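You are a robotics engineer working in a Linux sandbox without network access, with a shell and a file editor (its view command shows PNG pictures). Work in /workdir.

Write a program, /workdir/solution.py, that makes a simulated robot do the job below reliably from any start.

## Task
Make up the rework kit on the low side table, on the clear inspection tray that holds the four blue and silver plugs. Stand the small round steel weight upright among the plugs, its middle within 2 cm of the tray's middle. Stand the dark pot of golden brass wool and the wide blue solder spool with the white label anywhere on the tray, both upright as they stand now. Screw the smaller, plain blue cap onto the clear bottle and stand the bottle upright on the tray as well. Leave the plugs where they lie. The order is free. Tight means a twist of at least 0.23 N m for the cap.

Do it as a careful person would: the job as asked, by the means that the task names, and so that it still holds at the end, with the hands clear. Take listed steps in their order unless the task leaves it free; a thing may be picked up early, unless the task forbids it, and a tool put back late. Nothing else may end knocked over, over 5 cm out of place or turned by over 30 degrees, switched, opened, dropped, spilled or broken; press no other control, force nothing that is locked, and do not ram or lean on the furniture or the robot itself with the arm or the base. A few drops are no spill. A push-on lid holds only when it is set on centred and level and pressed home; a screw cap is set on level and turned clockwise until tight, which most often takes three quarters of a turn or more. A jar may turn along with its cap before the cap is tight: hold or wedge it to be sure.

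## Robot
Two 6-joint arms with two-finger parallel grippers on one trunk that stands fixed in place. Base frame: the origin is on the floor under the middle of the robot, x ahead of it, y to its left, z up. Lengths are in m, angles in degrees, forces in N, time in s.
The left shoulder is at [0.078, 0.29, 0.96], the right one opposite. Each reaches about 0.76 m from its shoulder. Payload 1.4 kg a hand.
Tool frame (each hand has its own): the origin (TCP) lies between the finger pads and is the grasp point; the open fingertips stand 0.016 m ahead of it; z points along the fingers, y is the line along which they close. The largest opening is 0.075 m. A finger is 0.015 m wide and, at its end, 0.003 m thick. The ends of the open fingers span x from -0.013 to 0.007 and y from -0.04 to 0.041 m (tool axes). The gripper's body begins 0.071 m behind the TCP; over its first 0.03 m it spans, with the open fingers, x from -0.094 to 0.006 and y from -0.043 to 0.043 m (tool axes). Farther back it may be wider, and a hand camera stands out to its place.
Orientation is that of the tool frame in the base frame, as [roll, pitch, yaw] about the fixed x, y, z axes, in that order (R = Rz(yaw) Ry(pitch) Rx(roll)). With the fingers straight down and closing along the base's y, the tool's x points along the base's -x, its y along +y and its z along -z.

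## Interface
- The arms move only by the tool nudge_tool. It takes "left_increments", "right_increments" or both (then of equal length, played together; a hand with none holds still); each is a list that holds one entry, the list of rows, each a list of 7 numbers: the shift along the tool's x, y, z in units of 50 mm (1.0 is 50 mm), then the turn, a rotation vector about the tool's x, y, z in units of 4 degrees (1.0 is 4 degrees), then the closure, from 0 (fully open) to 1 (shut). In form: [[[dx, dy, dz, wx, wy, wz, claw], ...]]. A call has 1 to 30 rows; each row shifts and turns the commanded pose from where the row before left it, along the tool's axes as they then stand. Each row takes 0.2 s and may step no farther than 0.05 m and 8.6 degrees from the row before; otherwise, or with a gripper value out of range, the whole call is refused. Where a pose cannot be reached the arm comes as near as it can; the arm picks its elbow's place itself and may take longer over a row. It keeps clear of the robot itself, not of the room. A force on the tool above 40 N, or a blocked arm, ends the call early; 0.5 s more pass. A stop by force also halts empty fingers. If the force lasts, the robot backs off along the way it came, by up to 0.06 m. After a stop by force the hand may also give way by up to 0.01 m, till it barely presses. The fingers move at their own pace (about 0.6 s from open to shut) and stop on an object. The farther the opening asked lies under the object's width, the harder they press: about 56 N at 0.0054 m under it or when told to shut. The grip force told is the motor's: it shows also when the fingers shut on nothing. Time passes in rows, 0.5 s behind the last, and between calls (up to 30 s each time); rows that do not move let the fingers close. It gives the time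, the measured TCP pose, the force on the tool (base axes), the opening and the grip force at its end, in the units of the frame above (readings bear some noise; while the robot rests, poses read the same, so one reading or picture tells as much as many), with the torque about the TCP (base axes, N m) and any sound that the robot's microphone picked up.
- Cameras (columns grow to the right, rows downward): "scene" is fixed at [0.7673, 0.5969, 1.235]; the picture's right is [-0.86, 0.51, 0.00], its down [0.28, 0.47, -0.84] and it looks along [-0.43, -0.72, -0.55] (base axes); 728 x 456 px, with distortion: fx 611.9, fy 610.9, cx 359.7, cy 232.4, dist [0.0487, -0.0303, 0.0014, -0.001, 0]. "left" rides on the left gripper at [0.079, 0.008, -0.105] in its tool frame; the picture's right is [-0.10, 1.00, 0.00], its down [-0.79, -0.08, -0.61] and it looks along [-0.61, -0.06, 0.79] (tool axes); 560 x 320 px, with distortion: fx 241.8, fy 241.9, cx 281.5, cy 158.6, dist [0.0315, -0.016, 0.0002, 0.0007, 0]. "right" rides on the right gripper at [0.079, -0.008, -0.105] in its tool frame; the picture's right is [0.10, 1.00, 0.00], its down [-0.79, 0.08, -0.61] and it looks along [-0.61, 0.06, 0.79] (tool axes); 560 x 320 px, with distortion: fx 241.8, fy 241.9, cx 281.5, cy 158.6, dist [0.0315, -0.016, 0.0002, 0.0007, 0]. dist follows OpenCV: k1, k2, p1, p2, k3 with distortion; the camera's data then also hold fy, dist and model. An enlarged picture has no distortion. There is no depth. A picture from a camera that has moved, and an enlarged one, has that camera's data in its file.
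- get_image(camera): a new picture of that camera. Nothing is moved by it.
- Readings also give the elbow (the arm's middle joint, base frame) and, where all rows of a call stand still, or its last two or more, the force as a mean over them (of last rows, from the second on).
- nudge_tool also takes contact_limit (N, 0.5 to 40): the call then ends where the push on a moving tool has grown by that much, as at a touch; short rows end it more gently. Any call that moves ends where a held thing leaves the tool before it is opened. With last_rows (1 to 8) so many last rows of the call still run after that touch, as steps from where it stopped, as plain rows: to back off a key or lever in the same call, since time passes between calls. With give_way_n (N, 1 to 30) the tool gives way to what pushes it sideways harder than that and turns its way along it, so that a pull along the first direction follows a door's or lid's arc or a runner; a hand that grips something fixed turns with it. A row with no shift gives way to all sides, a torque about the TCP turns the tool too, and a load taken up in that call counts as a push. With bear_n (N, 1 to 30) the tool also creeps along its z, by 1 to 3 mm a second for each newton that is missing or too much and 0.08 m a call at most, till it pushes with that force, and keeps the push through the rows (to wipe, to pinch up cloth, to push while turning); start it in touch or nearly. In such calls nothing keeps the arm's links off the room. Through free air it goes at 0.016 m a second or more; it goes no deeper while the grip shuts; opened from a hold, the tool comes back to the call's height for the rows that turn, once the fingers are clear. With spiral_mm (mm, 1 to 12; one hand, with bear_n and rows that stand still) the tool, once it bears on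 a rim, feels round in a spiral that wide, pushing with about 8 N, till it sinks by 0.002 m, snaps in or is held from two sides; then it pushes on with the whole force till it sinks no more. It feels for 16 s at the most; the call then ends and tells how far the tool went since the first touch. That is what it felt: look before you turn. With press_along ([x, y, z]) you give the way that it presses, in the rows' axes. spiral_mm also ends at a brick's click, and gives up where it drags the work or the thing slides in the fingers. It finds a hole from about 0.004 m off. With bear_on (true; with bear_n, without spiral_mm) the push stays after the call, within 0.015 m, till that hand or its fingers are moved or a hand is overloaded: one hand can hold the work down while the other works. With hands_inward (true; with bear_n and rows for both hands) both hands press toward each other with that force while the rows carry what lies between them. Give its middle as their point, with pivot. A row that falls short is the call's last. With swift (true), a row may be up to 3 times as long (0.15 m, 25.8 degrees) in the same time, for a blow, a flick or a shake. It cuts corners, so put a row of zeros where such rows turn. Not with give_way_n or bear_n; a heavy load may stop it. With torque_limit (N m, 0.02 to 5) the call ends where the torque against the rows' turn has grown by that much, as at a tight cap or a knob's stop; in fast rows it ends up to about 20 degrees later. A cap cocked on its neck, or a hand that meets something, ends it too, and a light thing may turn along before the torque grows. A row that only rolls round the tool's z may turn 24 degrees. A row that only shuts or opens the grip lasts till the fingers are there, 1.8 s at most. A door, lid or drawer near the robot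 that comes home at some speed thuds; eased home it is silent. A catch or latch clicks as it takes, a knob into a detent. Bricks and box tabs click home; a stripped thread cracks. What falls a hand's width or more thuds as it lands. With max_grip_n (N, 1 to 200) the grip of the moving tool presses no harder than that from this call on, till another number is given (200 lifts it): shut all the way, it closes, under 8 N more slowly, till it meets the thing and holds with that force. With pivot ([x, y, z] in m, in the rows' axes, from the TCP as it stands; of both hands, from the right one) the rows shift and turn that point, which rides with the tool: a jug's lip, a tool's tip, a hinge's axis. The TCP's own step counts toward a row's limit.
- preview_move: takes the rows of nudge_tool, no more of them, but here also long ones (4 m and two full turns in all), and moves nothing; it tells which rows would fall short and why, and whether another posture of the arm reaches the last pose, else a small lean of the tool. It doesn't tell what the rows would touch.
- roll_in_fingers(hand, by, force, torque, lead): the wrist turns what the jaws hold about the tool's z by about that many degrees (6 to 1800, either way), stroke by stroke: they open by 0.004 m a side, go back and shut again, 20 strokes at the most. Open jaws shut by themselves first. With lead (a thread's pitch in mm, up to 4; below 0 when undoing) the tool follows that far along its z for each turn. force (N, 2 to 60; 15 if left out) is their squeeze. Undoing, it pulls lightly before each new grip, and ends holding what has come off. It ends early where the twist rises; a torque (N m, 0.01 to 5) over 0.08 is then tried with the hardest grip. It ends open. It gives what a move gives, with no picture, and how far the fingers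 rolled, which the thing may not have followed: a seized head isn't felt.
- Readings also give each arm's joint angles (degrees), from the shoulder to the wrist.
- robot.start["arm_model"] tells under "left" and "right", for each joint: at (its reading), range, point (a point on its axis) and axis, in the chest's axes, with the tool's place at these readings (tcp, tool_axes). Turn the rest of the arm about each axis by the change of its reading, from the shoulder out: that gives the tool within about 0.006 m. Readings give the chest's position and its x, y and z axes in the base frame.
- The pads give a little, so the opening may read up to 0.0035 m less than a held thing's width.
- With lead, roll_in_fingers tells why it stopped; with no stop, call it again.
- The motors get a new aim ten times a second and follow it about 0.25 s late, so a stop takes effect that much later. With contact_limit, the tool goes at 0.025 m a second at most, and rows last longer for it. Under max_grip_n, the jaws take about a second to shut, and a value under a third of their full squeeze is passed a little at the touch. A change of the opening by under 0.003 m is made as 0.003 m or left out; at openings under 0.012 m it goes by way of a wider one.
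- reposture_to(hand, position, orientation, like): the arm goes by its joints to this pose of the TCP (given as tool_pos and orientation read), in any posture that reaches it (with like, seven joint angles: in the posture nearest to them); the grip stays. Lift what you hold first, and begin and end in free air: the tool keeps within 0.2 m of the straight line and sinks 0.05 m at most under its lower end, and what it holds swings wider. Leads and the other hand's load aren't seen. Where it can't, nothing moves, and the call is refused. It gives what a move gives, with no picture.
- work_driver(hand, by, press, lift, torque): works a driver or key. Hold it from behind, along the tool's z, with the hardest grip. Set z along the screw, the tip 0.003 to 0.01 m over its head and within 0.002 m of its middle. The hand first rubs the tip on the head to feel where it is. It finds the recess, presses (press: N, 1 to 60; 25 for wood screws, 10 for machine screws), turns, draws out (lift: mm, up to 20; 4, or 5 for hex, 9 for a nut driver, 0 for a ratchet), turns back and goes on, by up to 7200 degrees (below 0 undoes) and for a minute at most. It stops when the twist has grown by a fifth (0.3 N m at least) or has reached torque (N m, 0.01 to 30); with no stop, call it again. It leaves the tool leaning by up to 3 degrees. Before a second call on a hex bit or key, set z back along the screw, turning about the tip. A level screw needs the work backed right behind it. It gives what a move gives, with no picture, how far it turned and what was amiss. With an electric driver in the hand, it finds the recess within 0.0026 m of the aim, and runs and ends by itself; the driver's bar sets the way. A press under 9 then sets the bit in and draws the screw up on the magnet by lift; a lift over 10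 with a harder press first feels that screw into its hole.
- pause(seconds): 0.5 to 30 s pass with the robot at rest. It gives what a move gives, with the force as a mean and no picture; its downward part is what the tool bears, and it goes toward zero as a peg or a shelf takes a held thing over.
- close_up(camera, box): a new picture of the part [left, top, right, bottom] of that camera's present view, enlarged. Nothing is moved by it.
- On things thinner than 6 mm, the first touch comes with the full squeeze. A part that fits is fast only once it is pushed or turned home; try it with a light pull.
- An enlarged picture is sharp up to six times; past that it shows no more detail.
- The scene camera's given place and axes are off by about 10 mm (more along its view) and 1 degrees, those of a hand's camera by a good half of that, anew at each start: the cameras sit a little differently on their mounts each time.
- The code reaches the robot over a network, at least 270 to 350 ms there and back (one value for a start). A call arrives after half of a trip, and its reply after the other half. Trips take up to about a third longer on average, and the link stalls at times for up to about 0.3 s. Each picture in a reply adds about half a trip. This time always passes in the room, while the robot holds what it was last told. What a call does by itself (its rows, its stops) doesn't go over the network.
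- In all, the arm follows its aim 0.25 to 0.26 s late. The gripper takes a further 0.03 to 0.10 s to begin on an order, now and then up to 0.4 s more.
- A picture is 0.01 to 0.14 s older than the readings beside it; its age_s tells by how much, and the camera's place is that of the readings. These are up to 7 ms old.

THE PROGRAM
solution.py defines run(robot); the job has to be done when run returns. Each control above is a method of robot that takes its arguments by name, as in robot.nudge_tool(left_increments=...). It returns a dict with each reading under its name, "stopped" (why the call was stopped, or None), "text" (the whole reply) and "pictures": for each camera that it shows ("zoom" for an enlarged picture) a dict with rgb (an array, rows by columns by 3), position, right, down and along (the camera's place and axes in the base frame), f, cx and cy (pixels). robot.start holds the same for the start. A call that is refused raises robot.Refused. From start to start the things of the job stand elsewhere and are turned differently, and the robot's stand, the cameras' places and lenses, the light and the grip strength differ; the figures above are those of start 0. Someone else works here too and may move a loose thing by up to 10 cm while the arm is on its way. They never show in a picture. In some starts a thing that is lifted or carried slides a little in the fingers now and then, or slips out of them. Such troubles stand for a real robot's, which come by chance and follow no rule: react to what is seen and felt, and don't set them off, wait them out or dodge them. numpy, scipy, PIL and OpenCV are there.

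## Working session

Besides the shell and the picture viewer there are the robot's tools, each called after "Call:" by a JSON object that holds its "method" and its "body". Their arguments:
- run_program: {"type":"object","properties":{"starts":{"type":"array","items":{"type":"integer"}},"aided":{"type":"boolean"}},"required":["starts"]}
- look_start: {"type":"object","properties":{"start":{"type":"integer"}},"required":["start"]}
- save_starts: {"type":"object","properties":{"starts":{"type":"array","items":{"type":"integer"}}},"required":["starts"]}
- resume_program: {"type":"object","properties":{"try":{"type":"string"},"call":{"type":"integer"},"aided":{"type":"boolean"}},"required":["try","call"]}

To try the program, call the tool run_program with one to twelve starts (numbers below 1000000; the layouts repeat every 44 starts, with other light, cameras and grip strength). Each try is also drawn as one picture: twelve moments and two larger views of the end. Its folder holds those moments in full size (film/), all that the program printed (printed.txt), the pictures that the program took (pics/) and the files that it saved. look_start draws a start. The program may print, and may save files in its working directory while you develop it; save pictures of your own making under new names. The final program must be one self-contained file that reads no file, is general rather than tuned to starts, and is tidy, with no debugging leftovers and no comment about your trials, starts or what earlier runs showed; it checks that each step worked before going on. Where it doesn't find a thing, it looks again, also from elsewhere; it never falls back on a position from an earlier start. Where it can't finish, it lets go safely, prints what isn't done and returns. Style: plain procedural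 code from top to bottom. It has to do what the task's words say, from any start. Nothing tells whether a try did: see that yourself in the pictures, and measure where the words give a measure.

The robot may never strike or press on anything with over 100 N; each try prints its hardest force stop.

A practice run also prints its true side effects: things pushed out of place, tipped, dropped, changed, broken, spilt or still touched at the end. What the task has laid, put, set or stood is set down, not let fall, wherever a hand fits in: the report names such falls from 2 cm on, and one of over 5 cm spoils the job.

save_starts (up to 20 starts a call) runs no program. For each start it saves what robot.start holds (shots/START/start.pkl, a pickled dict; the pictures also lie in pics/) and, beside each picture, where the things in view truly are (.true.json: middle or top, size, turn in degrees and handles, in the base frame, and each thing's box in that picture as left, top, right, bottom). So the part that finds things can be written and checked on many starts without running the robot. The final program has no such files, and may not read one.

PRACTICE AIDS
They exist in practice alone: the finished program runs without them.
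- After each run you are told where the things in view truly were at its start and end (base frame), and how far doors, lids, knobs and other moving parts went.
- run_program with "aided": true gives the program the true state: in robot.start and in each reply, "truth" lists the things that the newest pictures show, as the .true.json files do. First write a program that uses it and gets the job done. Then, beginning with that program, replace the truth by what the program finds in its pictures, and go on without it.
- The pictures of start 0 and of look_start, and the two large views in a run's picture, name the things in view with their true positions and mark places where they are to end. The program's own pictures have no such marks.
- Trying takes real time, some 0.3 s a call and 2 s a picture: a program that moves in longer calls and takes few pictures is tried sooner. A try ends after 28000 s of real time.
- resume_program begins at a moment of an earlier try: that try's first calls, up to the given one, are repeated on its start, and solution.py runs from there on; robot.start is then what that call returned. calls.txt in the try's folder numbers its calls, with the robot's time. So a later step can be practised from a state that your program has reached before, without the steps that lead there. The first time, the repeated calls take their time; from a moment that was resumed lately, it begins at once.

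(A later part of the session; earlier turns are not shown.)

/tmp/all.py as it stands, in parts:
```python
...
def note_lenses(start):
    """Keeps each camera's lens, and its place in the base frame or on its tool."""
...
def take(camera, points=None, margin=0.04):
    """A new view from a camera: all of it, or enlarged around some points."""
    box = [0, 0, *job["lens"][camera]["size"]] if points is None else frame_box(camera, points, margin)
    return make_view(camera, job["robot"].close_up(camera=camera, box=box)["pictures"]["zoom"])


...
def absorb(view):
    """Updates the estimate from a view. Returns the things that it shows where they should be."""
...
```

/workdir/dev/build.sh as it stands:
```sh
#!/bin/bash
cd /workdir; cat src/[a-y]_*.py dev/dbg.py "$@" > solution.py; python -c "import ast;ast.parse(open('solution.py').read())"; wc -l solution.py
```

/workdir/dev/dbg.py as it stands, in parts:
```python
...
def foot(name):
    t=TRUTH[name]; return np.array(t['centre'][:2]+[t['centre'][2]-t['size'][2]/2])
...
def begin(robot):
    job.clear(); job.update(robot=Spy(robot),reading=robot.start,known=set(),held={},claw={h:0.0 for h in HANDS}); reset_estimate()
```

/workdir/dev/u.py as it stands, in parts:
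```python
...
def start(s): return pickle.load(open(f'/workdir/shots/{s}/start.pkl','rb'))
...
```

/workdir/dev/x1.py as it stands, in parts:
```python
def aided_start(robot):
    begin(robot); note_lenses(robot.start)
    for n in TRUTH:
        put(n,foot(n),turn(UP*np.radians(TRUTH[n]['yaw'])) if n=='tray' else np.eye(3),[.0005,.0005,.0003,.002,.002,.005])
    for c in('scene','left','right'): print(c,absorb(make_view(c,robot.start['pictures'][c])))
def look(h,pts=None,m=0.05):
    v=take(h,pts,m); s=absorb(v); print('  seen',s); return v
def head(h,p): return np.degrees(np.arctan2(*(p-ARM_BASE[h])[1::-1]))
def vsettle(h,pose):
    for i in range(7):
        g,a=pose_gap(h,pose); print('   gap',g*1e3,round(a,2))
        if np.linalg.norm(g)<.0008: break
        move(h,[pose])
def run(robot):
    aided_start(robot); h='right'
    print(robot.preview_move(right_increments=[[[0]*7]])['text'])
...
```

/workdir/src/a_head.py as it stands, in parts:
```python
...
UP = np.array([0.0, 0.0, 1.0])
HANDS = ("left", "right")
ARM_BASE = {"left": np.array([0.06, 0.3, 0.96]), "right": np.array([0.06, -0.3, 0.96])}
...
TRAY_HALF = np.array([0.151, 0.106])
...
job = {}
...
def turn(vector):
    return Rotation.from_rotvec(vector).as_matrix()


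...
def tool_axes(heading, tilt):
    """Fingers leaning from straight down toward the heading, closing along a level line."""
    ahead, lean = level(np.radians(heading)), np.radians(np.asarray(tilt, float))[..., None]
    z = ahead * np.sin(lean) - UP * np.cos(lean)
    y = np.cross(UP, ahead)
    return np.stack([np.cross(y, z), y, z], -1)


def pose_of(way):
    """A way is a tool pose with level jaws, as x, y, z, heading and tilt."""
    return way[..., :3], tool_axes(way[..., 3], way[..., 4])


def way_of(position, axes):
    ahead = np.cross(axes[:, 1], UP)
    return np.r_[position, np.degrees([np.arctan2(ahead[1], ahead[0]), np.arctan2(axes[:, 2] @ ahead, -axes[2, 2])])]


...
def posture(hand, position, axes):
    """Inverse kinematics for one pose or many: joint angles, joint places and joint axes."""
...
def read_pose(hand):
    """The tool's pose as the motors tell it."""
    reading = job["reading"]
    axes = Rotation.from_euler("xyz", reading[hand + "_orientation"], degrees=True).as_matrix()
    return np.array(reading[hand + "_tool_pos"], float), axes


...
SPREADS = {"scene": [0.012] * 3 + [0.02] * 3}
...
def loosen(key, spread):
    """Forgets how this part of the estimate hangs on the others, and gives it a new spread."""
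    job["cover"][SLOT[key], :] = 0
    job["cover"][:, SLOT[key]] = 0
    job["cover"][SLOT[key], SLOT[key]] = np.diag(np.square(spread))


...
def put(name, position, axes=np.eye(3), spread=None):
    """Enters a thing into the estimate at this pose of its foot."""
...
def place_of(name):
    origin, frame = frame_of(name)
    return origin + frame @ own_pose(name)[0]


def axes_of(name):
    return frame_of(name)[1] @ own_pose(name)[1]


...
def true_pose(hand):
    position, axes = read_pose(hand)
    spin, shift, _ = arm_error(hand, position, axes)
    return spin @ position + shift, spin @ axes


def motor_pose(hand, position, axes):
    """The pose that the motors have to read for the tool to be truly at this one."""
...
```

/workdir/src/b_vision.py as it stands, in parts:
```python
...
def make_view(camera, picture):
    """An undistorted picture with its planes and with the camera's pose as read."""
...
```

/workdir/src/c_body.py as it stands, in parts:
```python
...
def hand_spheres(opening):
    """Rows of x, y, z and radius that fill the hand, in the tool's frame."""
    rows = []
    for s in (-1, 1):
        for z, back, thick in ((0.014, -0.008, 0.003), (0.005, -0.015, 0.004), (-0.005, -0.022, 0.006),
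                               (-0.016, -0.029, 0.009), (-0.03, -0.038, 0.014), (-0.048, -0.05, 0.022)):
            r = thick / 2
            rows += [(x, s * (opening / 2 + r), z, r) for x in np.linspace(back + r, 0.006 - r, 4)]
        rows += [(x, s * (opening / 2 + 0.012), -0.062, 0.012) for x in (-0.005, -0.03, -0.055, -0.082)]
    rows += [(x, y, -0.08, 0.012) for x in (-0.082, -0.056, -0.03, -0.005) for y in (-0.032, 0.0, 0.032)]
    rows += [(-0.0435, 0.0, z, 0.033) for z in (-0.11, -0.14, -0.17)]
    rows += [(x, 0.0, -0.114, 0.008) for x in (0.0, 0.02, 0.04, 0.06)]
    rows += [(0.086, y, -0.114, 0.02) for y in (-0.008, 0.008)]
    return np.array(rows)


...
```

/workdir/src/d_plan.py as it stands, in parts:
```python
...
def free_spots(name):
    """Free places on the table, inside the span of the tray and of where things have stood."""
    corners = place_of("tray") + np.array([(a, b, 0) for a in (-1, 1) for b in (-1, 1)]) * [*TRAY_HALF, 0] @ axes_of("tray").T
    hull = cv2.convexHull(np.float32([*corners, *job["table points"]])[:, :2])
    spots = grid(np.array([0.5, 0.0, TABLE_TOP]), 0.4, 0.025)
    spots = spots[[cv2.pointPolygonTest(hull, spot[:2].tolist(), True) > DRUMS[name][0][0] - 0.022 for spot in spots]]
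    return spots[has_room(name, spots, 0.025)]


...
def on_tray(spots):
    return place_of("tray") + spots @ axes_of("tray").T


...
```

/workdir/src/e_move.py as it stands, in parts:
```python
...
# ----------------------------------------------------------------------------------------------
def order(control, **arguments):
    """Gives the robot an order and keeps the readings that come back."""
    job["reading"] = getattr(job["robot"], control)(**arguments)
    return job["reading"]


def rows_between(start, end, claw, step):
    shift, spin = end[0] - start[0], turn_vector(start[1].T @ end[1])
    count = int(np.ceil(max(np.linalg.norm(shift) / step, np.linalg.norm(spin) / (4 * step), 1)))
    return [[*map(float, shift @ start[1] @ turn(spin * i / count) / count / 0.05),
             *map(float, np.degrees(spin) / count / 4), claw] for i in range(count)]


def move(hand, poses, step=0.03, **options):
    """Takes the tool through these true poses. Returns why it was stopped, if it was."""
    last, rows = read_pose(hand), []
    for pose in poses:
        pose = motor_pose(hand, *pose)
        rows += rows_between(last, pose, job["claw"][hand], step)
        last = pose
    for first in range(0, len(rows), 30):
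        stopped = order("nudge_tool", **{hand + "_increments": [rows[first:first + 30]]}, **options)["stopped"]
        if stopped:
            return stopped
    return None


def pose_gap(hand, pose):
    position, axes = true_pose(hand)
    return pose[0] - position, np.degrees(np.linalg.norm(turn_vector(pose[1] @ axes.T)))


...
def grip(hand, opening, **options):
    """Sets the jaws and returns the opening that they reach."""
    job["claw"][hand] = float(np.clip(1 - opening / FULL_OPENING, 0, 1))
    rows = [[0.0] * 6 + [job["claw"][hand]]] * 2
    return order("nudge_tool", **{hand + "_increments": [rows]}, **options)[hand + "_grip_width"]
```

```bash
cd /workdir; python - <<'EOF'
p='src/d_plan.py'; s=open(p).read()
s=s.replace('''    corners = place_of("tray") + np.array([(a, b, 0) for a in (-1, 1) for b in (-1, 1)]) * [*TRAY_HALF, 0] @ axes_of("tray").T
    hull = cv2.convexHull(np.float32([*corners, *job["table points"]])[:, :2])
''','''    corners = on_tray(np.array([(a * TRAY_HALF[0], b * TRAY_HALF[1], 0) for a in (-1, 1) for b in (-1, 1)]))
    hull = cv2.convexHull(np.float32([point[:2] for point in (*corners, *job["table points"])]))
''')
open(p,'w').write(s)
EOF
cd dev; export OMP_NUM_THREADS=1 OPENBLAS_NUM_THREADS=1; (timeout 560 python p1.py 0 > /tmp/o0 2>&1 & timeout 560 python p1.py 1 > /tmp/o1 2>&1; wait); sort -n /tmp/o0 /tmp/o1
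```

```text
0  we:l40(2.5,2.4) sp:l40(2.5,2.5) po:r46(2.5,2.5) [0] ca:r0(2.5,2.5) NOHOLD CB:l62(2.5,2.5) 5s
1  we:r46(2.5,2.5) sp:r46(2.5,2.4) po:r30(2.5,2.5) [0] ca:r0(2.5,2.5) NOHOLD NOROUTE(right) CB:l57(2.5,2.5) 7s
2  we:r46(2.5,2.5) sp:r46(2.5,2.5) po:r30(2.5,2.1) [0] ca:r0(2.5,2.5) NOHOLD NOROUTE(right) CB:l62(2.5,2.5) 8s
3  we:l46(2.5,2.5) sp:l40(2.5,2.5) po:l30(2.5,2.4) [0] NOROUTE(left) ca:r40(2.5,2.5) NOHOLD CB:r62(2.5,2.5) 9s
4  weight:NONE sp:l52(2.5,2.5) po:r52(1.7,1.1) [0] ca:l30(2.5,2.5) NOHOLD CB:l80(2.5,2.5) 5s
5  we:l40(2.5,2.5) sp:r40(2.5,2.5) po:r46(2.5,2.5) [0] ca:r52(1.7,2.5) NOHOLD CB*:r52(2.5,2.5) CB:l80(2.5,2.5) 7s
6  we:l46(2.5,2.5) sp:l52(2.5,2.5) po:l40(2.5,2.5) [0] ca:r30(2.5,2.5) NOHOLD CB:l80(2.5,2.5) 5s
7  we:l40(2.5,2.5) sp:l52(2.5,2.5) po:l30(2.5,2.5) [0] ca:r52(1.7,1.3) NOHOLD CB*:r70(1.7,2.5) NOROUTE(left) CB:l70(1.7,1.6) 11s
8  we:l46(2.5,2.1) sp:l30(2.5,2.5) po:l40(2.5,2.5) [0] ca:r0(2.5,2.5) NOHOLD CB:l80(2.5,2.0) 5s
9  weight:NONE sp:l40(2.5,2.5) po:r52(1.7,1.2) [0] ca:r0(2.5,2.5) NOHOLD CB:l80(2.5,2.5) 4s
10  we:l52(1.7,1.6) sp:l40(2.5,2.5) po:l52(1.7,1.7) [0] ca:l46(2.5,2.5) NOHOLD CB:l70(2.5,2.5) 5s
11  NOROUTE(left) we:r40(2.5,2.5) sp:r15(2.5,2.5) po:r46(2.5,2.5) [0] ca:r40(2.5,2.5) NOHOLD CB:r40(2.5,2.5) 7s
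12  we:l40(2.5,2.5) sp:l30(2.5,2.5) po:l46(2.5,2.5) [0] ca:r40(2.5,2.5) NOHOLD NOROUTE(left) CB:l70(2.5,2.5) 9s
13  we:l46(2.5,2.2) sp:l40(2.5,2.5) po:l40(2.5,2.5) [0] ca:r30(2.5,2.5) NOHOLD NOROUTE(left) CB:l80(2.5,1.0) 9s
14  we:r40(2.5,2.5) NOROUTE(right) sp:l30(2.5,2.5) NOROUTE(right) po:r30(2.5,2.5) [0] ca:r0(2.5,2.5) NOHOLD NOROUTE(right) CB:l46(2.5,2.5) 15s
15  weight:NONE sp:r40(2.5,2.2) pot:NONE [0] NOROUTE(right) ca:l40(2.5,2.5) NOHOLD capped bottle:NONE 7s
16  weight:NONE sp:l40(2.5,2.5) pot:NONE [0] ca:r52(1.7,1.1) NOHOLD CB:l80(1.7,2.5) 2s
17  weight:NONE NOROUTE(right) sp:l40(2.5,2.5) po:l52(1.7,1.2) [0] ca:l40(2.5,2.5) NOHOLD capped bottle:NONE 7s
18  we:l15(2.4,2.4) sp:l30(2.5,2.5) po:l30(2.4,2.5) [0] NOROUTE(left) ca:r46(2.5,2.5) NOHOLD CB:r46(2.5,2.5) 8s
19  weight:NONE sp:l40(2.3,2.5) pot:NONE [0] ca:r0(2.5,2.5) NOHOLD CB:l80(2.5,2.4) 3s
20  weight:NONE sp:r52(2.5,2.5) po:l46(2.5,2.4) [0] ca:r30(2.5,2.5) NOHOLD capped bottle:NONE 4s
21  weight:NONE sp:l46(2.5,2.5) pot:NONE [0] ca:l46(2.5,2.5) NOHOLD CB:l80(2.5,1.8) 4s
22  we:r40(2.5,2.4) sp:l46(2.5,2.5) po:r40(2.5,2.5) [0] ca:r0(2.5,2.5) NOHOLD CB:l52(2.5,2.5) 4s
23  we:l46(2.5,2.4) sp:l40(2.5,2.5) po:l30(2.5,2.5) [0] ca:r30(2.5,2.5) NOHOLD CB:l80(2.5,2.5) 4s
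24  weight:NONE sp:l46(2.5,2.5) pot:NONE [0] ca:r40(2.5,2.5) NOHOLD capped bottle:NONE 4s
25  we:l46(2.5,2.5) sp:l46(2.5,2.5) po:l30(2.5,2.5) [0] NOROUTE(right) ca:r0(2.5,2.5) NOHOLD NOROUTE(right) CB:l52(2.5,2.5) 13s
26  we:l40(2.5,2.4) sp:l40(2.5,2.5) po:r46(2.5,2.5) [0] ca:r0(2.5,2.5) NOHOLD CB:l62(2.5,2.5) 5s
27  we:r46(2.5,1.8) sp:r30(2.4,2.5) NOROUTE(right) po:l40(2.5,2.4) [0] ca:l30(2.5,2.5) NOHOLD CB:l62(2.5,2.5) 8s
28  we:l46(2.5,2.5) sp:l40(2.5,2.5) po:l30(2.5,2.5) [0] ca:r40(2.5,2.5) NOHOLD CB:l70(2.5,2.5) 5s
29  NOROUTE(right) we:l46(2.5,2.5) sp:l40(2.5,2.5) NOROUTE(right) po:r30(2.5,2.5) [0] ca:r0(2.5,2.5) NOHOLD NOROUTE(right) CB:l46(2.5,2.5) 15s
30  weight:NONE sp:l46(2.4,2.5) pot:NONE [0] ca:r40(2.5,2.5) NOHOLD CB:l80(2.5,1.5) 4s
31  NOROUTE(right) we:l52(1.7,1.7) NOROUTE(right) sp:r40(2.5,2.5) NOROUTE(right) po:l46(2.5,2.3) [0] NOROUTE(right) ca:r0(2.5,2.5) NOHOLD NOROUTE(right) CB:l80(2.5,2.5) 23s
32  weight:NONE spool:NONE po:l46(2.5,1.9) [0] cap:NONE NOHOLD capped bottle:NONE 2s
33  weight:NONE sp:l40(2.5,2.5) po:l52(1.7,1.3) [0] ca:r0(2.5,2.5) NOHOLD CB:l80(2.5,2.5) 4s
34  we:r46(2.5,2.3) sp:l30(2.5,2.5) po:r40(2.5,2.2) [0] ca:r0(2.5,2.5) NOHOLD CB:l57(2.5,2.5) 4s
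35  NOROUTE(left) we:r40(2.5,2.5) sp:r46(2.5,2.5) NOROUTE(left) po:l30(2.5,2.5) [0] NOROUTE(left) ca:r40(2.5,2.5) NOHOLD CB:r46(2.5,2.5) 15s
36  NOROUTE(right) we:l40(2.5,2.5) sp:l40(2.5,2.5) po:l30(2.5,2.5) [0] ca:l30(2.5,2.5) NOHOLD CB:l52(2.5,2.5) 7s
37  weight:NONE sp:l40(1.6,2.5) pot:NONE [0] ca:l52(1.7,1.6) NOHOLD CB:l62(1.5,1.2) 5s
38  weight:NONE sp:r46(2.5,2.5) pot:NONE [0] ca:r40(2.5,2.5) NOHOLD NOROUTE(right) CB:l80(2.5,1.1) 7s
39  weight:NONE sp:l40(2.1,2.1) pot:NONE [0] ca:l46(2.5,2.1) NOHOLD CB:l80(2.5,2.5) 3s
40  we:l46(2.5,2.4) sp:l46(2.5,2.5) po:l30(2.5,2.5) [0] ca:r0(2.5,2.5) NOHOLD CB:l70(2.5,2.5) 4s
41  weight:NONE sp:l40(2.5,2.5) pot:NONE [0] ca:l46(2.5,2.5) NOHOLD CB:l80(2.5,2.5) 3s
42  we:l46(2.5,2.5) sp:l30(2.5,2.5) po:r46(2.5,2.5) [0] ca:r0(2.5,2.5) NOHOLD CB:l57(2.5,2.5) 5s
43  we:r46(2.5,2.5) NOROUTE(right) sp:l40(2.5,2.5) po:l30(2.5,2.5) [0] NOROUTE(right) ca:r0(2.5,2.5) NOHOLD CB:l46(2.5,2.5) 14s
```

```bash
cd /workdir; python - <<'EOF'
p='src/e_move.py'; s=open(p).read()
a=s.index("def move("); b=s.index("def pose_gap")
s=s[:a]+'''def aims_for(hand, poses):
    """Poses to ask of the motors for these true ones: a joint that turns back first loses some way."""
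    angles, lean, aims = posture(hand, *read_pose(hand))[0], job["lean"][hand], []
    first_lean = lean
    for pose in poses:
        position, axes = motor_pose(hand, *pose)
        new_angles, places, directions = posture(hand, position, axes)
        change, angles = new_angles - angles, new_angles
        half = LOST_MOTION / 2 * [1, 0.4 + 1.3 * np.linalg.norm((position - ARM_BASE[hand])[:2]), 1, 1, 1, 1]
        lean = np.where(abs(change) > JOINT_GRAIN, np.sign(change) * half, np.clip(lean + change, -half, half))
        more = np.radians(np.where(abs(change) > JOINT_GRAIN, lean - first_lean, 0))[:, None] * directions
        aims.append((position + np.cross(more, position - places).sum(0), turn(more.sum(0)) @ axes))
    job["lean"][hand] = lean
    return aims


def move(hand, poses, step=0.025, **options):
    """Takes the tool through these true poses. Returns why it was stopped, if it was."""
    aims = [read_pose(hand)] + aims_for(hand, poses)
    rows = [row for pair in zip(aims, aims[1:]) for row in rows_between(*pair, job["claw"][hand], step)]
    for first in range(0, len(rows), 30):
        stopped = order("nudge_tool", **{hand + "_increments": [rows[first:first + 30]]}, **options)["stopped"]
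        if stopped:
            job["lean"][hand] = np.zeros(6)
            return stopped
    return None


'''+s[b:]
s=s.replace('''def order(''','''LOST_MOTION = np.array([0.38, 1.15, 0.45, 0.45, 0.45, 0.45])
JOINT_GRAIN = np.array([0.06, 0.08, 0.12, 0.2, 0.2, 0.3])


def order(''',1)
open(p,'w').write(s)
p='dev/dbg.py'; s=open(p).read()
s=s.replace("known=set(),held={},claw=","lost=set(),barred={},lean={h:np.zeros(6) for h in HANDS},claw=")
s+='''def aided_start(robot):
    begin(robot); note_lenses(robot.start)
    for n in TRUTH:
        put(n,foot(n),turn(UP*np.radians(TRUTH[n]['yaw'])) if n=='tray' else np.eye(3),[.0005,.0005,.0003,.002,.002,.005])
    for c in('scene','left','right'): absorb(make_view(c,robot.start['pictures'][c]))
def xlook(h,pts=None,m=0.05):
    loosen(h+' play',SPREADS[h+' play']); v=take(h,pts,m); s=absorb(v); return s
def vsettle(h,pose,within=.0008):
    out=[]
    for i in range(7):
        g,a=pose_gap(h,pose); out.append(str(g*1e3))
        if np.linalg.norm(g)<within: break
        move(h,[pose])
    print('  settle',*out)
'''
open(p,'w').write(s)
EOF
cat > dev/x3.py <<'EOF'
def run(robot):
    aided_start(robot); h='right'
    move('left',[(np.array([.25,.42,.95]),tool_axes(30,15))])
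    W=lambda z,t:pose_of(np.array([.435,.075,z,45,t]))
    move(h,[pose_of(np.array([.33,-.05,.88,45,20]))]); print(xlook(h))
    move(h,[W(.82,35)]); print(xlook(h)); move(h,[W(.76,45)]); print(xlook(h)); grip(h,0.03)
    for t,z in((0,.70),(58,.70),(66,.725),(76,.75)):
        if t==0: continue
        move(h,[W(z+.01,t)]); print(t,xlook(h)); vsettle(h,W(z,t)); out=[]
        for k in range(12):
            p,R=true_pose(h); order('nudge_tool',right_increments=[[[*(-.005*UP@R/.05),0,0,0,job['claw'][h]]]]); p,R=true_pose(h)
            out.append('%.1f/%.1f/%.0f'%(p[2]*1e3,way_of(p,R)[4],job['reading'][h+'_contact_force'][2]))
            if job['reading'][h+'_contact_force'][2]>9: break
        print(*out); move(h,[W(.78,t)])
EOF
dev/build.sh dev/x3.py
```

```text
1238 solution.py
```

Call:
{"method": "run_program", "body": {"starts": [36], "aided": true}}

```text
start 36: the program ran to its end; ended at 69 s after 55 calls; force stops 0; side effects: none; picture: runs/015_start36/film.png
truly, at the start (base frame, m): test weight middle [0.487, 0.198, 0.682], turned -37.0 degrees; parts tray middle [0.66, 0.13, 0.668], turned 90.0 degrees; brass wool pot middle [0.376, 0.244, 0.678], turned 49.0 degrees; solder spool middle [0.5, 0.105, 0.68], turned 180.0 degrees; brine bottle middle [0.489, -0.006, 0.728], turned 11.0 degrees; cap middle [0.4, 0.13, 0.673], turned 90.0 degrees; data plug middle [0.605, 0.09, 0.674], turned 180.0 degrees; data plug middle [0.605, 0.17, 0.674], turned 180.0 degrees; inspection machine take-up spool middle [0.699, 0.08, 1.175], turned to 0.0 degrees (shut 0.0, open 360.0)
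truly, at the end (base frame, m): test weight middle [0.487, 0.198, 0.682], turned -37.0 degrees; parts tray middle [0.66, 0.13, 0.668], turned 90.0 degrees; brass wool pot middle [0.376, 0.244, 0.678], turned 49.0 degrees; solder spool middle [0.5, 0.105, 0.68], turned 180.0 degrees; brine bottle middle [0.489, -0.006, 0.728], turned 11.0 degrees; cap middle [0.4, 0.13, 0.673], turned 90.0 degrees; data plug middle [0.605, 0.09, 0.674], turned 180.0 degrees; data plug middle [0.605, 0.17, 0.674], turned 180.0 degrees; data plug middle [0.715, 0.09, 0.674], turned -180.0 degrees; data plug middle [0.715, 0.17, 0.674], turned 180.0 degrees; low side table middle [0.535, 0.135, 0.33], turned 90.0 degrees
truly, parts that move: inspection machine take-up spool turns from 0 (shut) to 360 (open) degrees: 0 at the start, 0 to 0 on the way, 0 at the end
['cap', 'spool', 'pot', 'bottle', 'tray']
['cap', 'spool', 'pot', 'weight', 'bottle', 'tray']
['cap', 'spool', 'pot', 'weight', 'bottle']
58 ['cap', 'spool', 'pot', 'weight', 'bottle']
  settle [-0.2 -0.4 -9.5] [1.7 3.  3.6] [ 0.1 -0.9 -0.5] [-1.1  0.5 -0.3] [ 0.7 -0.6 -0.5] [-0.2 -2.5 -2.4] [-1.9  0.8 -0.1]
690.6/57.0/2 684.8/56.9/3 679.7/56.8/5 676.2/56.8/7 674.9/56.5/11
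66 ['cap', 'spool', 'pot', 'weight', 'bottle']
  settle [ 4.1  1.4 -9. ] [ 1.7 -0.   1.6] [-2.3 -1.  -2.2] [-1.8 -1.3 -2.7] [ 1.1 -0.3  0.5] [0.4 0.9 0.8] [ 2.  -0.   1.3]
728.8/67.0/3 723.1/66.8/3 717.7/66.8/4 713.3/66.8/3 708.3/66.9/2 703.6/66.8/6 703.2/66.8/12
76 ['cap', 'spool', 'pot', 'weight', 'bottle']
  settle [ 1.6  1.2 -7.2] [2.7 2.1 1.6] [-2.4 -0.5 -2.1] [ 0.7 -0.7  0.5] [-1.1  1.1  0.7] [-0.2 -0.7 -1. ] [-0.2 -0.5 -0.4]
741.4/75.2/2 736.3/75.3/4 730.4/75.1/5 726.1/75.3/2 725.1/75.2/8 724.6/75.3/17
```

```bash
cd /workdir; python - <<'EOF'
p='src/c_body.py'; s=open(p).read()
s=s.replace("    rows += [(0.086, y, -0.114, 0.02) for y in (-0.008, 0.008)]\n","    rows += [(x, y, z, r) for x, z, r in ((0.092, -0.117, 0.008), (0.081, -0.108, 0.012)) for y in (-0.012, 0.012)]\n")
open(p,'w').write(s)
EOF
cat > dev/x3.py <<'EOF'
def run(robot):
    aided_start(robot); h='right'
    move(h,[pose_of(np.array([.40,-.1,.85,30,0]))]); move(h,[pose_of(np.array([.40,-.1,.83,30,0]))])
    p0,R=read_pose(h); q0=posture(h,p0,R)[0]
    for ax,n in((1,14),(0,14)):
      for sg in(1,-1):
        out=[]
        for k in range(n):
            row=[0.]*7; row[ax]=sg*.01; r=order('nudge_tool',right_increments=[[row]]); out.append(((read_pose(h)[0]-p0)@R*1e3))
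        print(ax,sg); print(np.array(out).T)
    out=[]
    for k in range(4): order('pause',seconds=1); out.append((read_pose(h)[0]-p0)@R*1e3)
    print(np.array(out).T)
EOF
dev/build.sh dev/x3.py
```

```text
1237 solution.py
```

Call:
{"method": "run_program", "body": {"starts": [1], "aided": true}}

```text
start 1: the program ran to its end; ended at 72 s after 62 calls; force stops 0; side effects: none; picture: runs/016_start1/film.png
truly, at the start (base frame, m): test weight middle [0.35, 0.065, 0.682], turned -3.0 degrees; parts tray middle [0.641, -0.03, 0.668], turned 90.0 degrees; brass wool pot middle [0.476, 0.071, 0.678], turned 119.0 degrees; solder spool middle [0.471, -0.035, 0.68], turned -76.0 degrees; brine bottle middle [0.392, -0.168, 0.728], turned -152.0 degrees; cap middle [0.381, -0.03, 0.673], turned 90.0 degrees; data plug middle [0.586, -0.07, 0.674], turned 180.0 degrees; data plug middle [0.586, 0.01, 0.674], turned 180.0 degrees; data plug middle [0.696, -0.07, 0.674], turned -180.0 degrees; data plug middle [0.696, 0.01, 0.674], turned 180.0 degrees
truly, at the end (base frame, m): test weight middle [0.35, 0.065, 0.682], turned -3.0 degrees; parts tray middle [0.641, -0.03, 0.668], turned 90.0 degrees; brass wool pot middle [0.476, 0.071, 0.678], turned 119.0 degrees; solder spool middle [0.471, -0.035, 0.68], turned -76.0 degrees; brine bottle middle [0.392, -0.168, 0.728], turned -152.0 degrees; cap middle [0.381, -0.03, 0.673], turned 90.0 degrees; data plug middle [0.586, -0.07, 0.674], turned 180.0 degrees; data plug middle [0.586, 0.01, 0.674], turned 180.0 degrees; data plug middle [0.696, -0.07, 0.674], turned -180.0 degrees; data plug middle [0.696, 0.01, 0.674], turned 180.0 degrees
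1 1
[[ 0.1  0.   0.2  0.2  0.3  0.4  0.8  0.8  0.8  1.8  1.9  1.7  2.   2.1]
 [ 0.1  1.   0.9  1.   1.7  1.7  2.7  2.8  2.8  3.8  4.8  4.7  5.7  5.8]
 [-0.   0.4  0.2  0.4  1.4  1.4  2.2  2.2  2.3  3.   3.   2.9  3.   3. ]]
1 -1
[[2.1 2.1 2.1 2.  2.2 2.2 2.2 2.3 2.3 2.3 2.3 2.2 2.6 2.6]
 [5.8 5.7 5.7 4.8 4.9 4.6 4.6 4.  4.  3.8 3.7 3.6 2.1 2.1]
 [3.  3.1 3.1 3.1 3.2 3.3 3.3 3.3 3.3 3.3 3.4 3.5 3.4 3.4]]
0 1
[[ 2.6  2.7  4.   5.2  5.3  6.9  6.8  7.9  8.  10.1  9.5 10.4 10.5 11. ]
 [ 2.1  1.8  1.7  1.3  1.3  1.6  1.6  1.5  1.5  1.6  0.6  0.8  1.   0.9]
 [ 3.5  3.8  4.9  5.5  5.6  6.9  6.8  7.8  7.8  8.4  8.9  9.5  9.5  9.6]]
0 -1
[[11.1 11.2 11.4 11.2 11.1 10.5 10.3  8.1  8.1  5.4  4.9  4.9  4.8  2.9]
 [ 1.1  1.3  1.9  1.5  1.6  1.7  1.4  1.8  1.2  1.   0.4  0.8  0.8  0.9]
 [ 9.7  9.7 10.   9.9  9.8  9.1  9.   8.   8.1  5.6  5.1  5.   5.   4.1]]
[[2.8 2.7 2.7 2.6]
 [0.9 0.9 0.9 0.8]
 [4.1 4.1 4.1 4.1]]
```

```bash
cd /workdir; ls; ls src dev; wc -l src/*; cat src/a_head.py
```

```text
dev
pics
runs
shots
solution.py
src
start0
summ.py
summ2.py
dev:
build.sh
cal1.pkl
cal1.py
cal2.py
dbg.py
fing.py
fit0.py
kin.py
load.py
m1.py
m2.py
m3.py
m4.py
m5.py
m6.py
m7.py
m8.py
p1.py
play.py
t1.py
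t2.py
t3.py
t4.py
u.py
x1.py
x2.py
x3.py

src:
a_head.py
b_vision.py
c_body.py
d_plan.py
e_move.py
f_look.py
  260 src/a_head.py
  384 src/b_vision.py
  135 src/c_body.py
  183 src/d_plan.py
   71 src/e_move.py
  147 src/f_look.py
 1180 total
"""Makes up the rework kit on the inspection tray."""
import itertools

import cv2
import numpy as np
from scipy.spatial.transform import Rotation

# ----------------------------------------------------------------------------------------------
# Dimensions (metres and degrees)
# ----------------------------------------------------------------------------------------------
UP = np.array([0.0, 0.0, 1.0])
HANDS = ("left", "right")
ARM_BASE = {"left": np.array([0.06, 0.3, 0.96]), "right": np.array([0.06, -0.3, 0.96])}
SHOULDER_OUT, UPPER_ARM, FOREARM, WRIST_LINK, ELBOW_BEND = 0.02, 0.264, 0.2522, 0.074, 13.75
WRIST_TO_TCP = np.array([0.0435, 0.0, 0.1666])
CAMERA_ON_TOOL = np.array([0.079, 0.0, -0.105])
FULL_OPENING = 0.075

TABLE_TOP = 0.66
TRAY_HALF = np.array([0.151, 0.106])
TRAY_FLOOR, TRAY_RIBS, TRAY_RIM, PLUG_TOP = 0.004, 0.013, 0.016, 0.024
PLUG_PLACES = [(a * 0.04, b * 0.055) for a in (-1, 1) for b in (-1, 1)]

# The inspection machine, from the floor under its drawer's knob; x points into it. Its reel and
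# its stiff tape hang over the side table.
KNOB_HEIGHT, CABINET_TOP, CABINET_HALF = 0.652, 0.727, 0.307
REEL = np.array([-0.428, 0.118, 1.175])
TAPE = np.array([(-0.428, 0.133, 1.07), (-0.378, 0.13, 1.016), (-0.308, 0.118, 0.96), (-0.228, 0.106, 0.92),
                 (-0.128, 0.086, 0.888), (-0.028, 0.07, 0.876), (0.1, 0.068, 0.876)])

# Each round thing is a stack of drums: radius, bottom, top.
DRUMS = {
    "cap": [(0.0235, 0.0, 0.026)],
    "spool": [(0.0338, 0.037, 0.04), (0.0338, 0.0, 0.003), (0.029, 0.003, 0.037)],
    "pot": [(0.0275, 0.0, 0.025), (0.02, 0.025, 0.036)],
    "weight": [(0.0158, 0.0, 0.027), (0.0096, 0.036, 0.043), (0.005, 0.027, 0.036)],
    "bottle": [(0.035, 0.0, 0.09), (0.018, 0.113, 0.136), (0.029, 0.09, 0.113)],
    "capped bottle": [(0.035, 0.0, 0.09), (0.0235, 0.119, 0.145), (0.029, 0.09, 0.113)],
}
THINGS = list(DRUMS) + ["tray"]

# Picture planes, and the drums whose outline shows in them: drum, plane, contrast (0: either way).
GREY, BLUE, GOLD = 0, 1, 2
OUTLINES = {
    "cap": [(0, BLUE, 1)],
    "spool": [(0, BLUE, 1), (1, BLUE, 1)],
    "pot": [(0, GREY, -1)],
    "weight": [(0, GREY, 0), (1, GREY, 0)],
    "bottle": [(0, GREY, 0)],
    "capped bottle": [(0, GREY, 0), (1, BLUE, 1)],
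}

# All that the program knows: the robot, its last readings, the estimate and its covariance, ...
job = {}


# ----------------------------------------------------------------------------------------------
# Geometry of the arms
# ----------------------------------------------------------------------------------------------
def turn(vector):
    return Rotation.from_rotvec(vector).as_matrix()


def turn_vector(matrix):
    return Rotation.from_matrix(matrix).as_rotvec()


def level(angle):
    """The level unit vector(s) at this angle (radians) from the x axis."""
    return np.stack([np.cos(angle), np.sin(angle), np.zeros_like(angle, dtype=float)], -1)


def unit(vector):
    return vector / (np.linalg.norm(vector, axis=-1, keepdims=True) + 1e-12)


def tool_axes(heading, tilt):
    """Fingers leaning from straight down toward the heading, closing along a level line."""
    ahead, lean = level(np.radians(heading)), np.radians(np.asarray(tilt, float))[..., None]
    z = ahead * np.sin(lean) - UP * np.cos(lean)
    y = np.cross(UP, ahead)
    return np.stack([np.cross(y, z), y, z], -1)


def pose_of(way):
    """A way is a tool pose with level jaws, as x, y, z, heading and tilt."""
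    return way[..., :3], tool_axes(way[..., 3], way[..., 4])


def way_of(position, axes):
    ahead = np.cross(axes[:, 1], UP)
    return np.r_[position, np.degrees([np.arctan2(ahead[1], ahead[0]), np.arctan2(axes[:, 2] @ ahead, -axes[2, 2])])]


def raised(way, height):
    return way + np.array([0, 0, height, 0, 0])


def bearing(hand, points):
    offset = points[..., :3] - ARM_BASE[hand]
    return np.degrees(np.arctan2(offset[..., 1], offset[..., 0]))


def other_hand(hand):
    return HANDS[1 - HANDS.index(hand)]


def posture(hand, position, axes):
    """Inverse kinematics for one pose or many: joint angles, joint places and joint axes."""
    wrist = position - axes @ WRIST_TO_TCP
    base = ARM_BASE[hand] + 0 * wrist
    swing = np.arctan2((wrist - base)[..., 1], (wrist - base)[..., 0])
    out, across, z = level(swing), level(swing + np.pi / 2), axes[..., 2] + 0 * wrist
    side = (z * across).sum(-1)
    link = unit(z - side[..., None] * across)
    shoulder, fourth = base + SHOULDER_OUT * out, wrist - WRIST_LINK * link
    far, high = ((fourth - shoulder) * out).sum(-1), (fourth - shoulder)[..., 2]
    cosine = (far ** 2 + high ** 2 - UPPER_ARM ** 2 - FOREARM ** 2) / (2 * UPPER_ARM * FOREARM)
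    bend = np.arccos(np.clip(cosine, -1, 1))
    lift = np.arctan2(far, high) - np.arctan2(FOREARM * np.sin(bend), UPPER_ARM + FOREARM * np.cos(bend))
    elbow = shoulder + UPPER_ARM * (np.sin(lift)[..., None] * out + np.cos(lift)[..., None] * UP)
    pitch = np.arctan2((link * out).sum(-1), link[..., 2]) % (2 * np.pi)
    fifth = np.cross(across, link)
    roll = np.arctan2((axes[..., 0] * np.cross(z, fifth)).sum(-1), (axes[..., 0] * fifth).sum(-1))
    bend = bend + np.radians(ELBOW_BEND)
    angles = np.degrees(np.stack([swing, lift, bend, pitch - lift - bend, -np.arcsin(side), roll], -1))
    places = np.stack([base, shoulder, elbow, fourth, wrist, wrist], -2)
    directions = np.stack([UP + 0 * wrist, across, across, across, fifth, z], -2)
    return angles, places, directions


def read_pose(hand):
    """The tool's pose as the motors tell it."""
    reading = job["reading"]
    axes = Rotation.from_euler("xyz", reading[hand + "_orientation"], degrees=True).as_matrix()
    return np.array(reading[hand + "_tool_pos"], float), axes


# ----------------------------------------------------------------------------------------------
# The estimate: errors of the arms and cameras, and the poses of the things, with one covariance
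# ----------------------------------------------------------------------------------------------
SPREADS = {"scene": [0.012] * 3 + [0.02] * 3}
for _hand in HANDS:
    SPREADS[_hand + " joints"] = np.radians([1.0, 2.0, 2.0, 3.0, 3.0, 4.0])
    SPREADS[_hand + " play"] = np.radians([0.15, 0.12, 0.15, 0.25, 0.25, 0.25])
    SPREADS[_hand + " sag"] = np.radians([1.0, 1.0, 1.0])
    SPREADS[_hand + " mount"] = [0.005] * 3 + [0.009] * 3
for _name in THINGS:
    SPREADS[_name] = [0.03, 0.03, 0.0003, 0.002, 0.002, 0.1 if _name == "tray" else 0.002]
_ends = np.cumsum([len(spread) for spread in SPREADS.values()])
SLOT = {key: slice(end - len(SPREADS[key]), end) for key, end in zip(SPREADS, _ends)}
STATE_SIZE = _ends[-1]
USUAL_SAG = np.radians([0.7, 0.5, 2.0])


def reset_estimate():
    job.update(state=np.zeros(STATE_SIZE), axes={}, known=set(), held={})
    job["cover"] = np.diag(np.concatenate(list(SPREADS.values())) ** 2)
    for hand in HANDS:
        job["state"][SLOT[hand + " sag"]] = USUAL_SAG


def loosen(key, spread):
    """Forgets how this part of the estimate hangs on the others, and gives it a new spread."""
    job["cover"][SLOT[key], :] = 0
    job["cover"][:, SLOT[key]] = 0
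    job["cover"][SLOT[key], SLOT[key]] = np.diag(np.square(spread))


def widen(key, spread):
    job["cover"][SLOT[key], SLOT[key]] += np.diag(np.square(spread))


def frame_of(name):
    """The frame in which a thing's pose is kept: the tool's while it is held, else the base's."""
    return true_pose(job["held"][name]) if name in job["held"] else (np.zeros(3), np.eye(3))


def put(name, position, axes=np.eye(3), spread=None):
    """Enters a thing into the estimate at this pose of its foot."""
    origin, frame = frame_of(name)
    job["state"][SLOT[name]] = np.r_[(position - origin) @ frame, np.zeros(3)]
    job["axes"][name] = frame.T @ axes
    loosen(name, SPREADS[name] if spread is None else spread)
    job["known"].add(name)


def own_pose(name):
    state = job["state"][SLOT[name]]
    return state[:3].copy(), turn(state[3:]) @ job["axes"][name]


def place_of(name):
    origin, frame = frame_of(name)
    return origin + frame @ own_pose(name)[0]


def axes_of(name):
    return frame_of(name)[1] @ own_pose(name)[1]


def standing():
    return [name for name in THINGS if name in job["known"] and name not in job["held"]]


def load_of(hand):
    return [name for name, holder in job["held"].items() if holder == hand]


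def arm_error(hand, position, axes):
    """The rigid motion (turn, shift) from a read pose to the true one, and its derivatives."""
    state = job["state"]
    _, places, directions = posture(hand, position, axes)
    hand_mass, arm_mass = position - axes @ [0.04, 0, 0.15], (places[2] + places[3]) / 2
    load = np.array([(1.2 * (hand_mass - places[j]) + 1.5 * (j < 3) * (arm_mass - places[j]))
                     @ np.cross(directions[j], UP) for j in (1, 2, 3)])
    errors = state[SLOT[hand + " joints"]] + state[SLOT[hand + " play"]]
    errors[1:4] += state[SLOT[hand + " sag"]] * load
    spin, shift, twists = np.eye(3), np.zeros(3), np.zeros((6, 6))
    for j in range(6):
        place, direction = spin @ places[j] + shift, spin @ directions[j]
        twists[:, j] = np.r_[np.cross(place, direction), direction]
        step = turn(direction * errors[j])
        spin, shift = step @ spin, step @ (shift - place) + place
    slopes = np.zeros((6, STATE_SIZE))
    slopes[:, SLOT[hand + " joints"]] = slopes[:, SLOT[hand + " play"]] = twists
    slopes[:, SLOT[hand + " sag"]] = twists[:, 1:4] * load
    return spin, shift, slopes


def true_pose(hand):
    position, axes = read_pose(hand)
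    spin, shift, _ = arm_error(hand, position, axes)
    return spin @ position + shift, spin @ axes


def motor_pose(hand, position, axes):
    """The pose that the motors have to read for the tool to be truly at this one."""
    read = position, axes
    for _ in range(4):
        spin, shift, _ = arm_error(hand, *read)
        read = spin.T @ (position - shift), spin.T @ axes
    return read


def camera_pose(view):
    """A view's true place and axes, and the derivatives of its twist by the estimate."""
    state, camera = job["state"], view["camera"]
    if camera == "scene":
        key, frame = "scene", np.eye(3)
        spin, shift, slopes = np.eye(3), np.zeros(3), np.zeros((6, STATE_SIZE))
    else:
        key, frame = camera + " mount", view["tool"][1]
        spin, shift, slopes = arm_error(camera, *view["tool"])
    error = state[SLOT[key]]
    eye = spin @ (view["place"] + frame @ error[:3]) + shift
    axes = spin @ turn(frame @ error[3:]) @ view["axes"]
    frame = spin @ frame
    slopes[:, SLOT[key]] = np.block([[frame, np.cross(eye, frame.T).T], [np.zeros((3, 3)), frame]])
    return eye, axes, slopes
```

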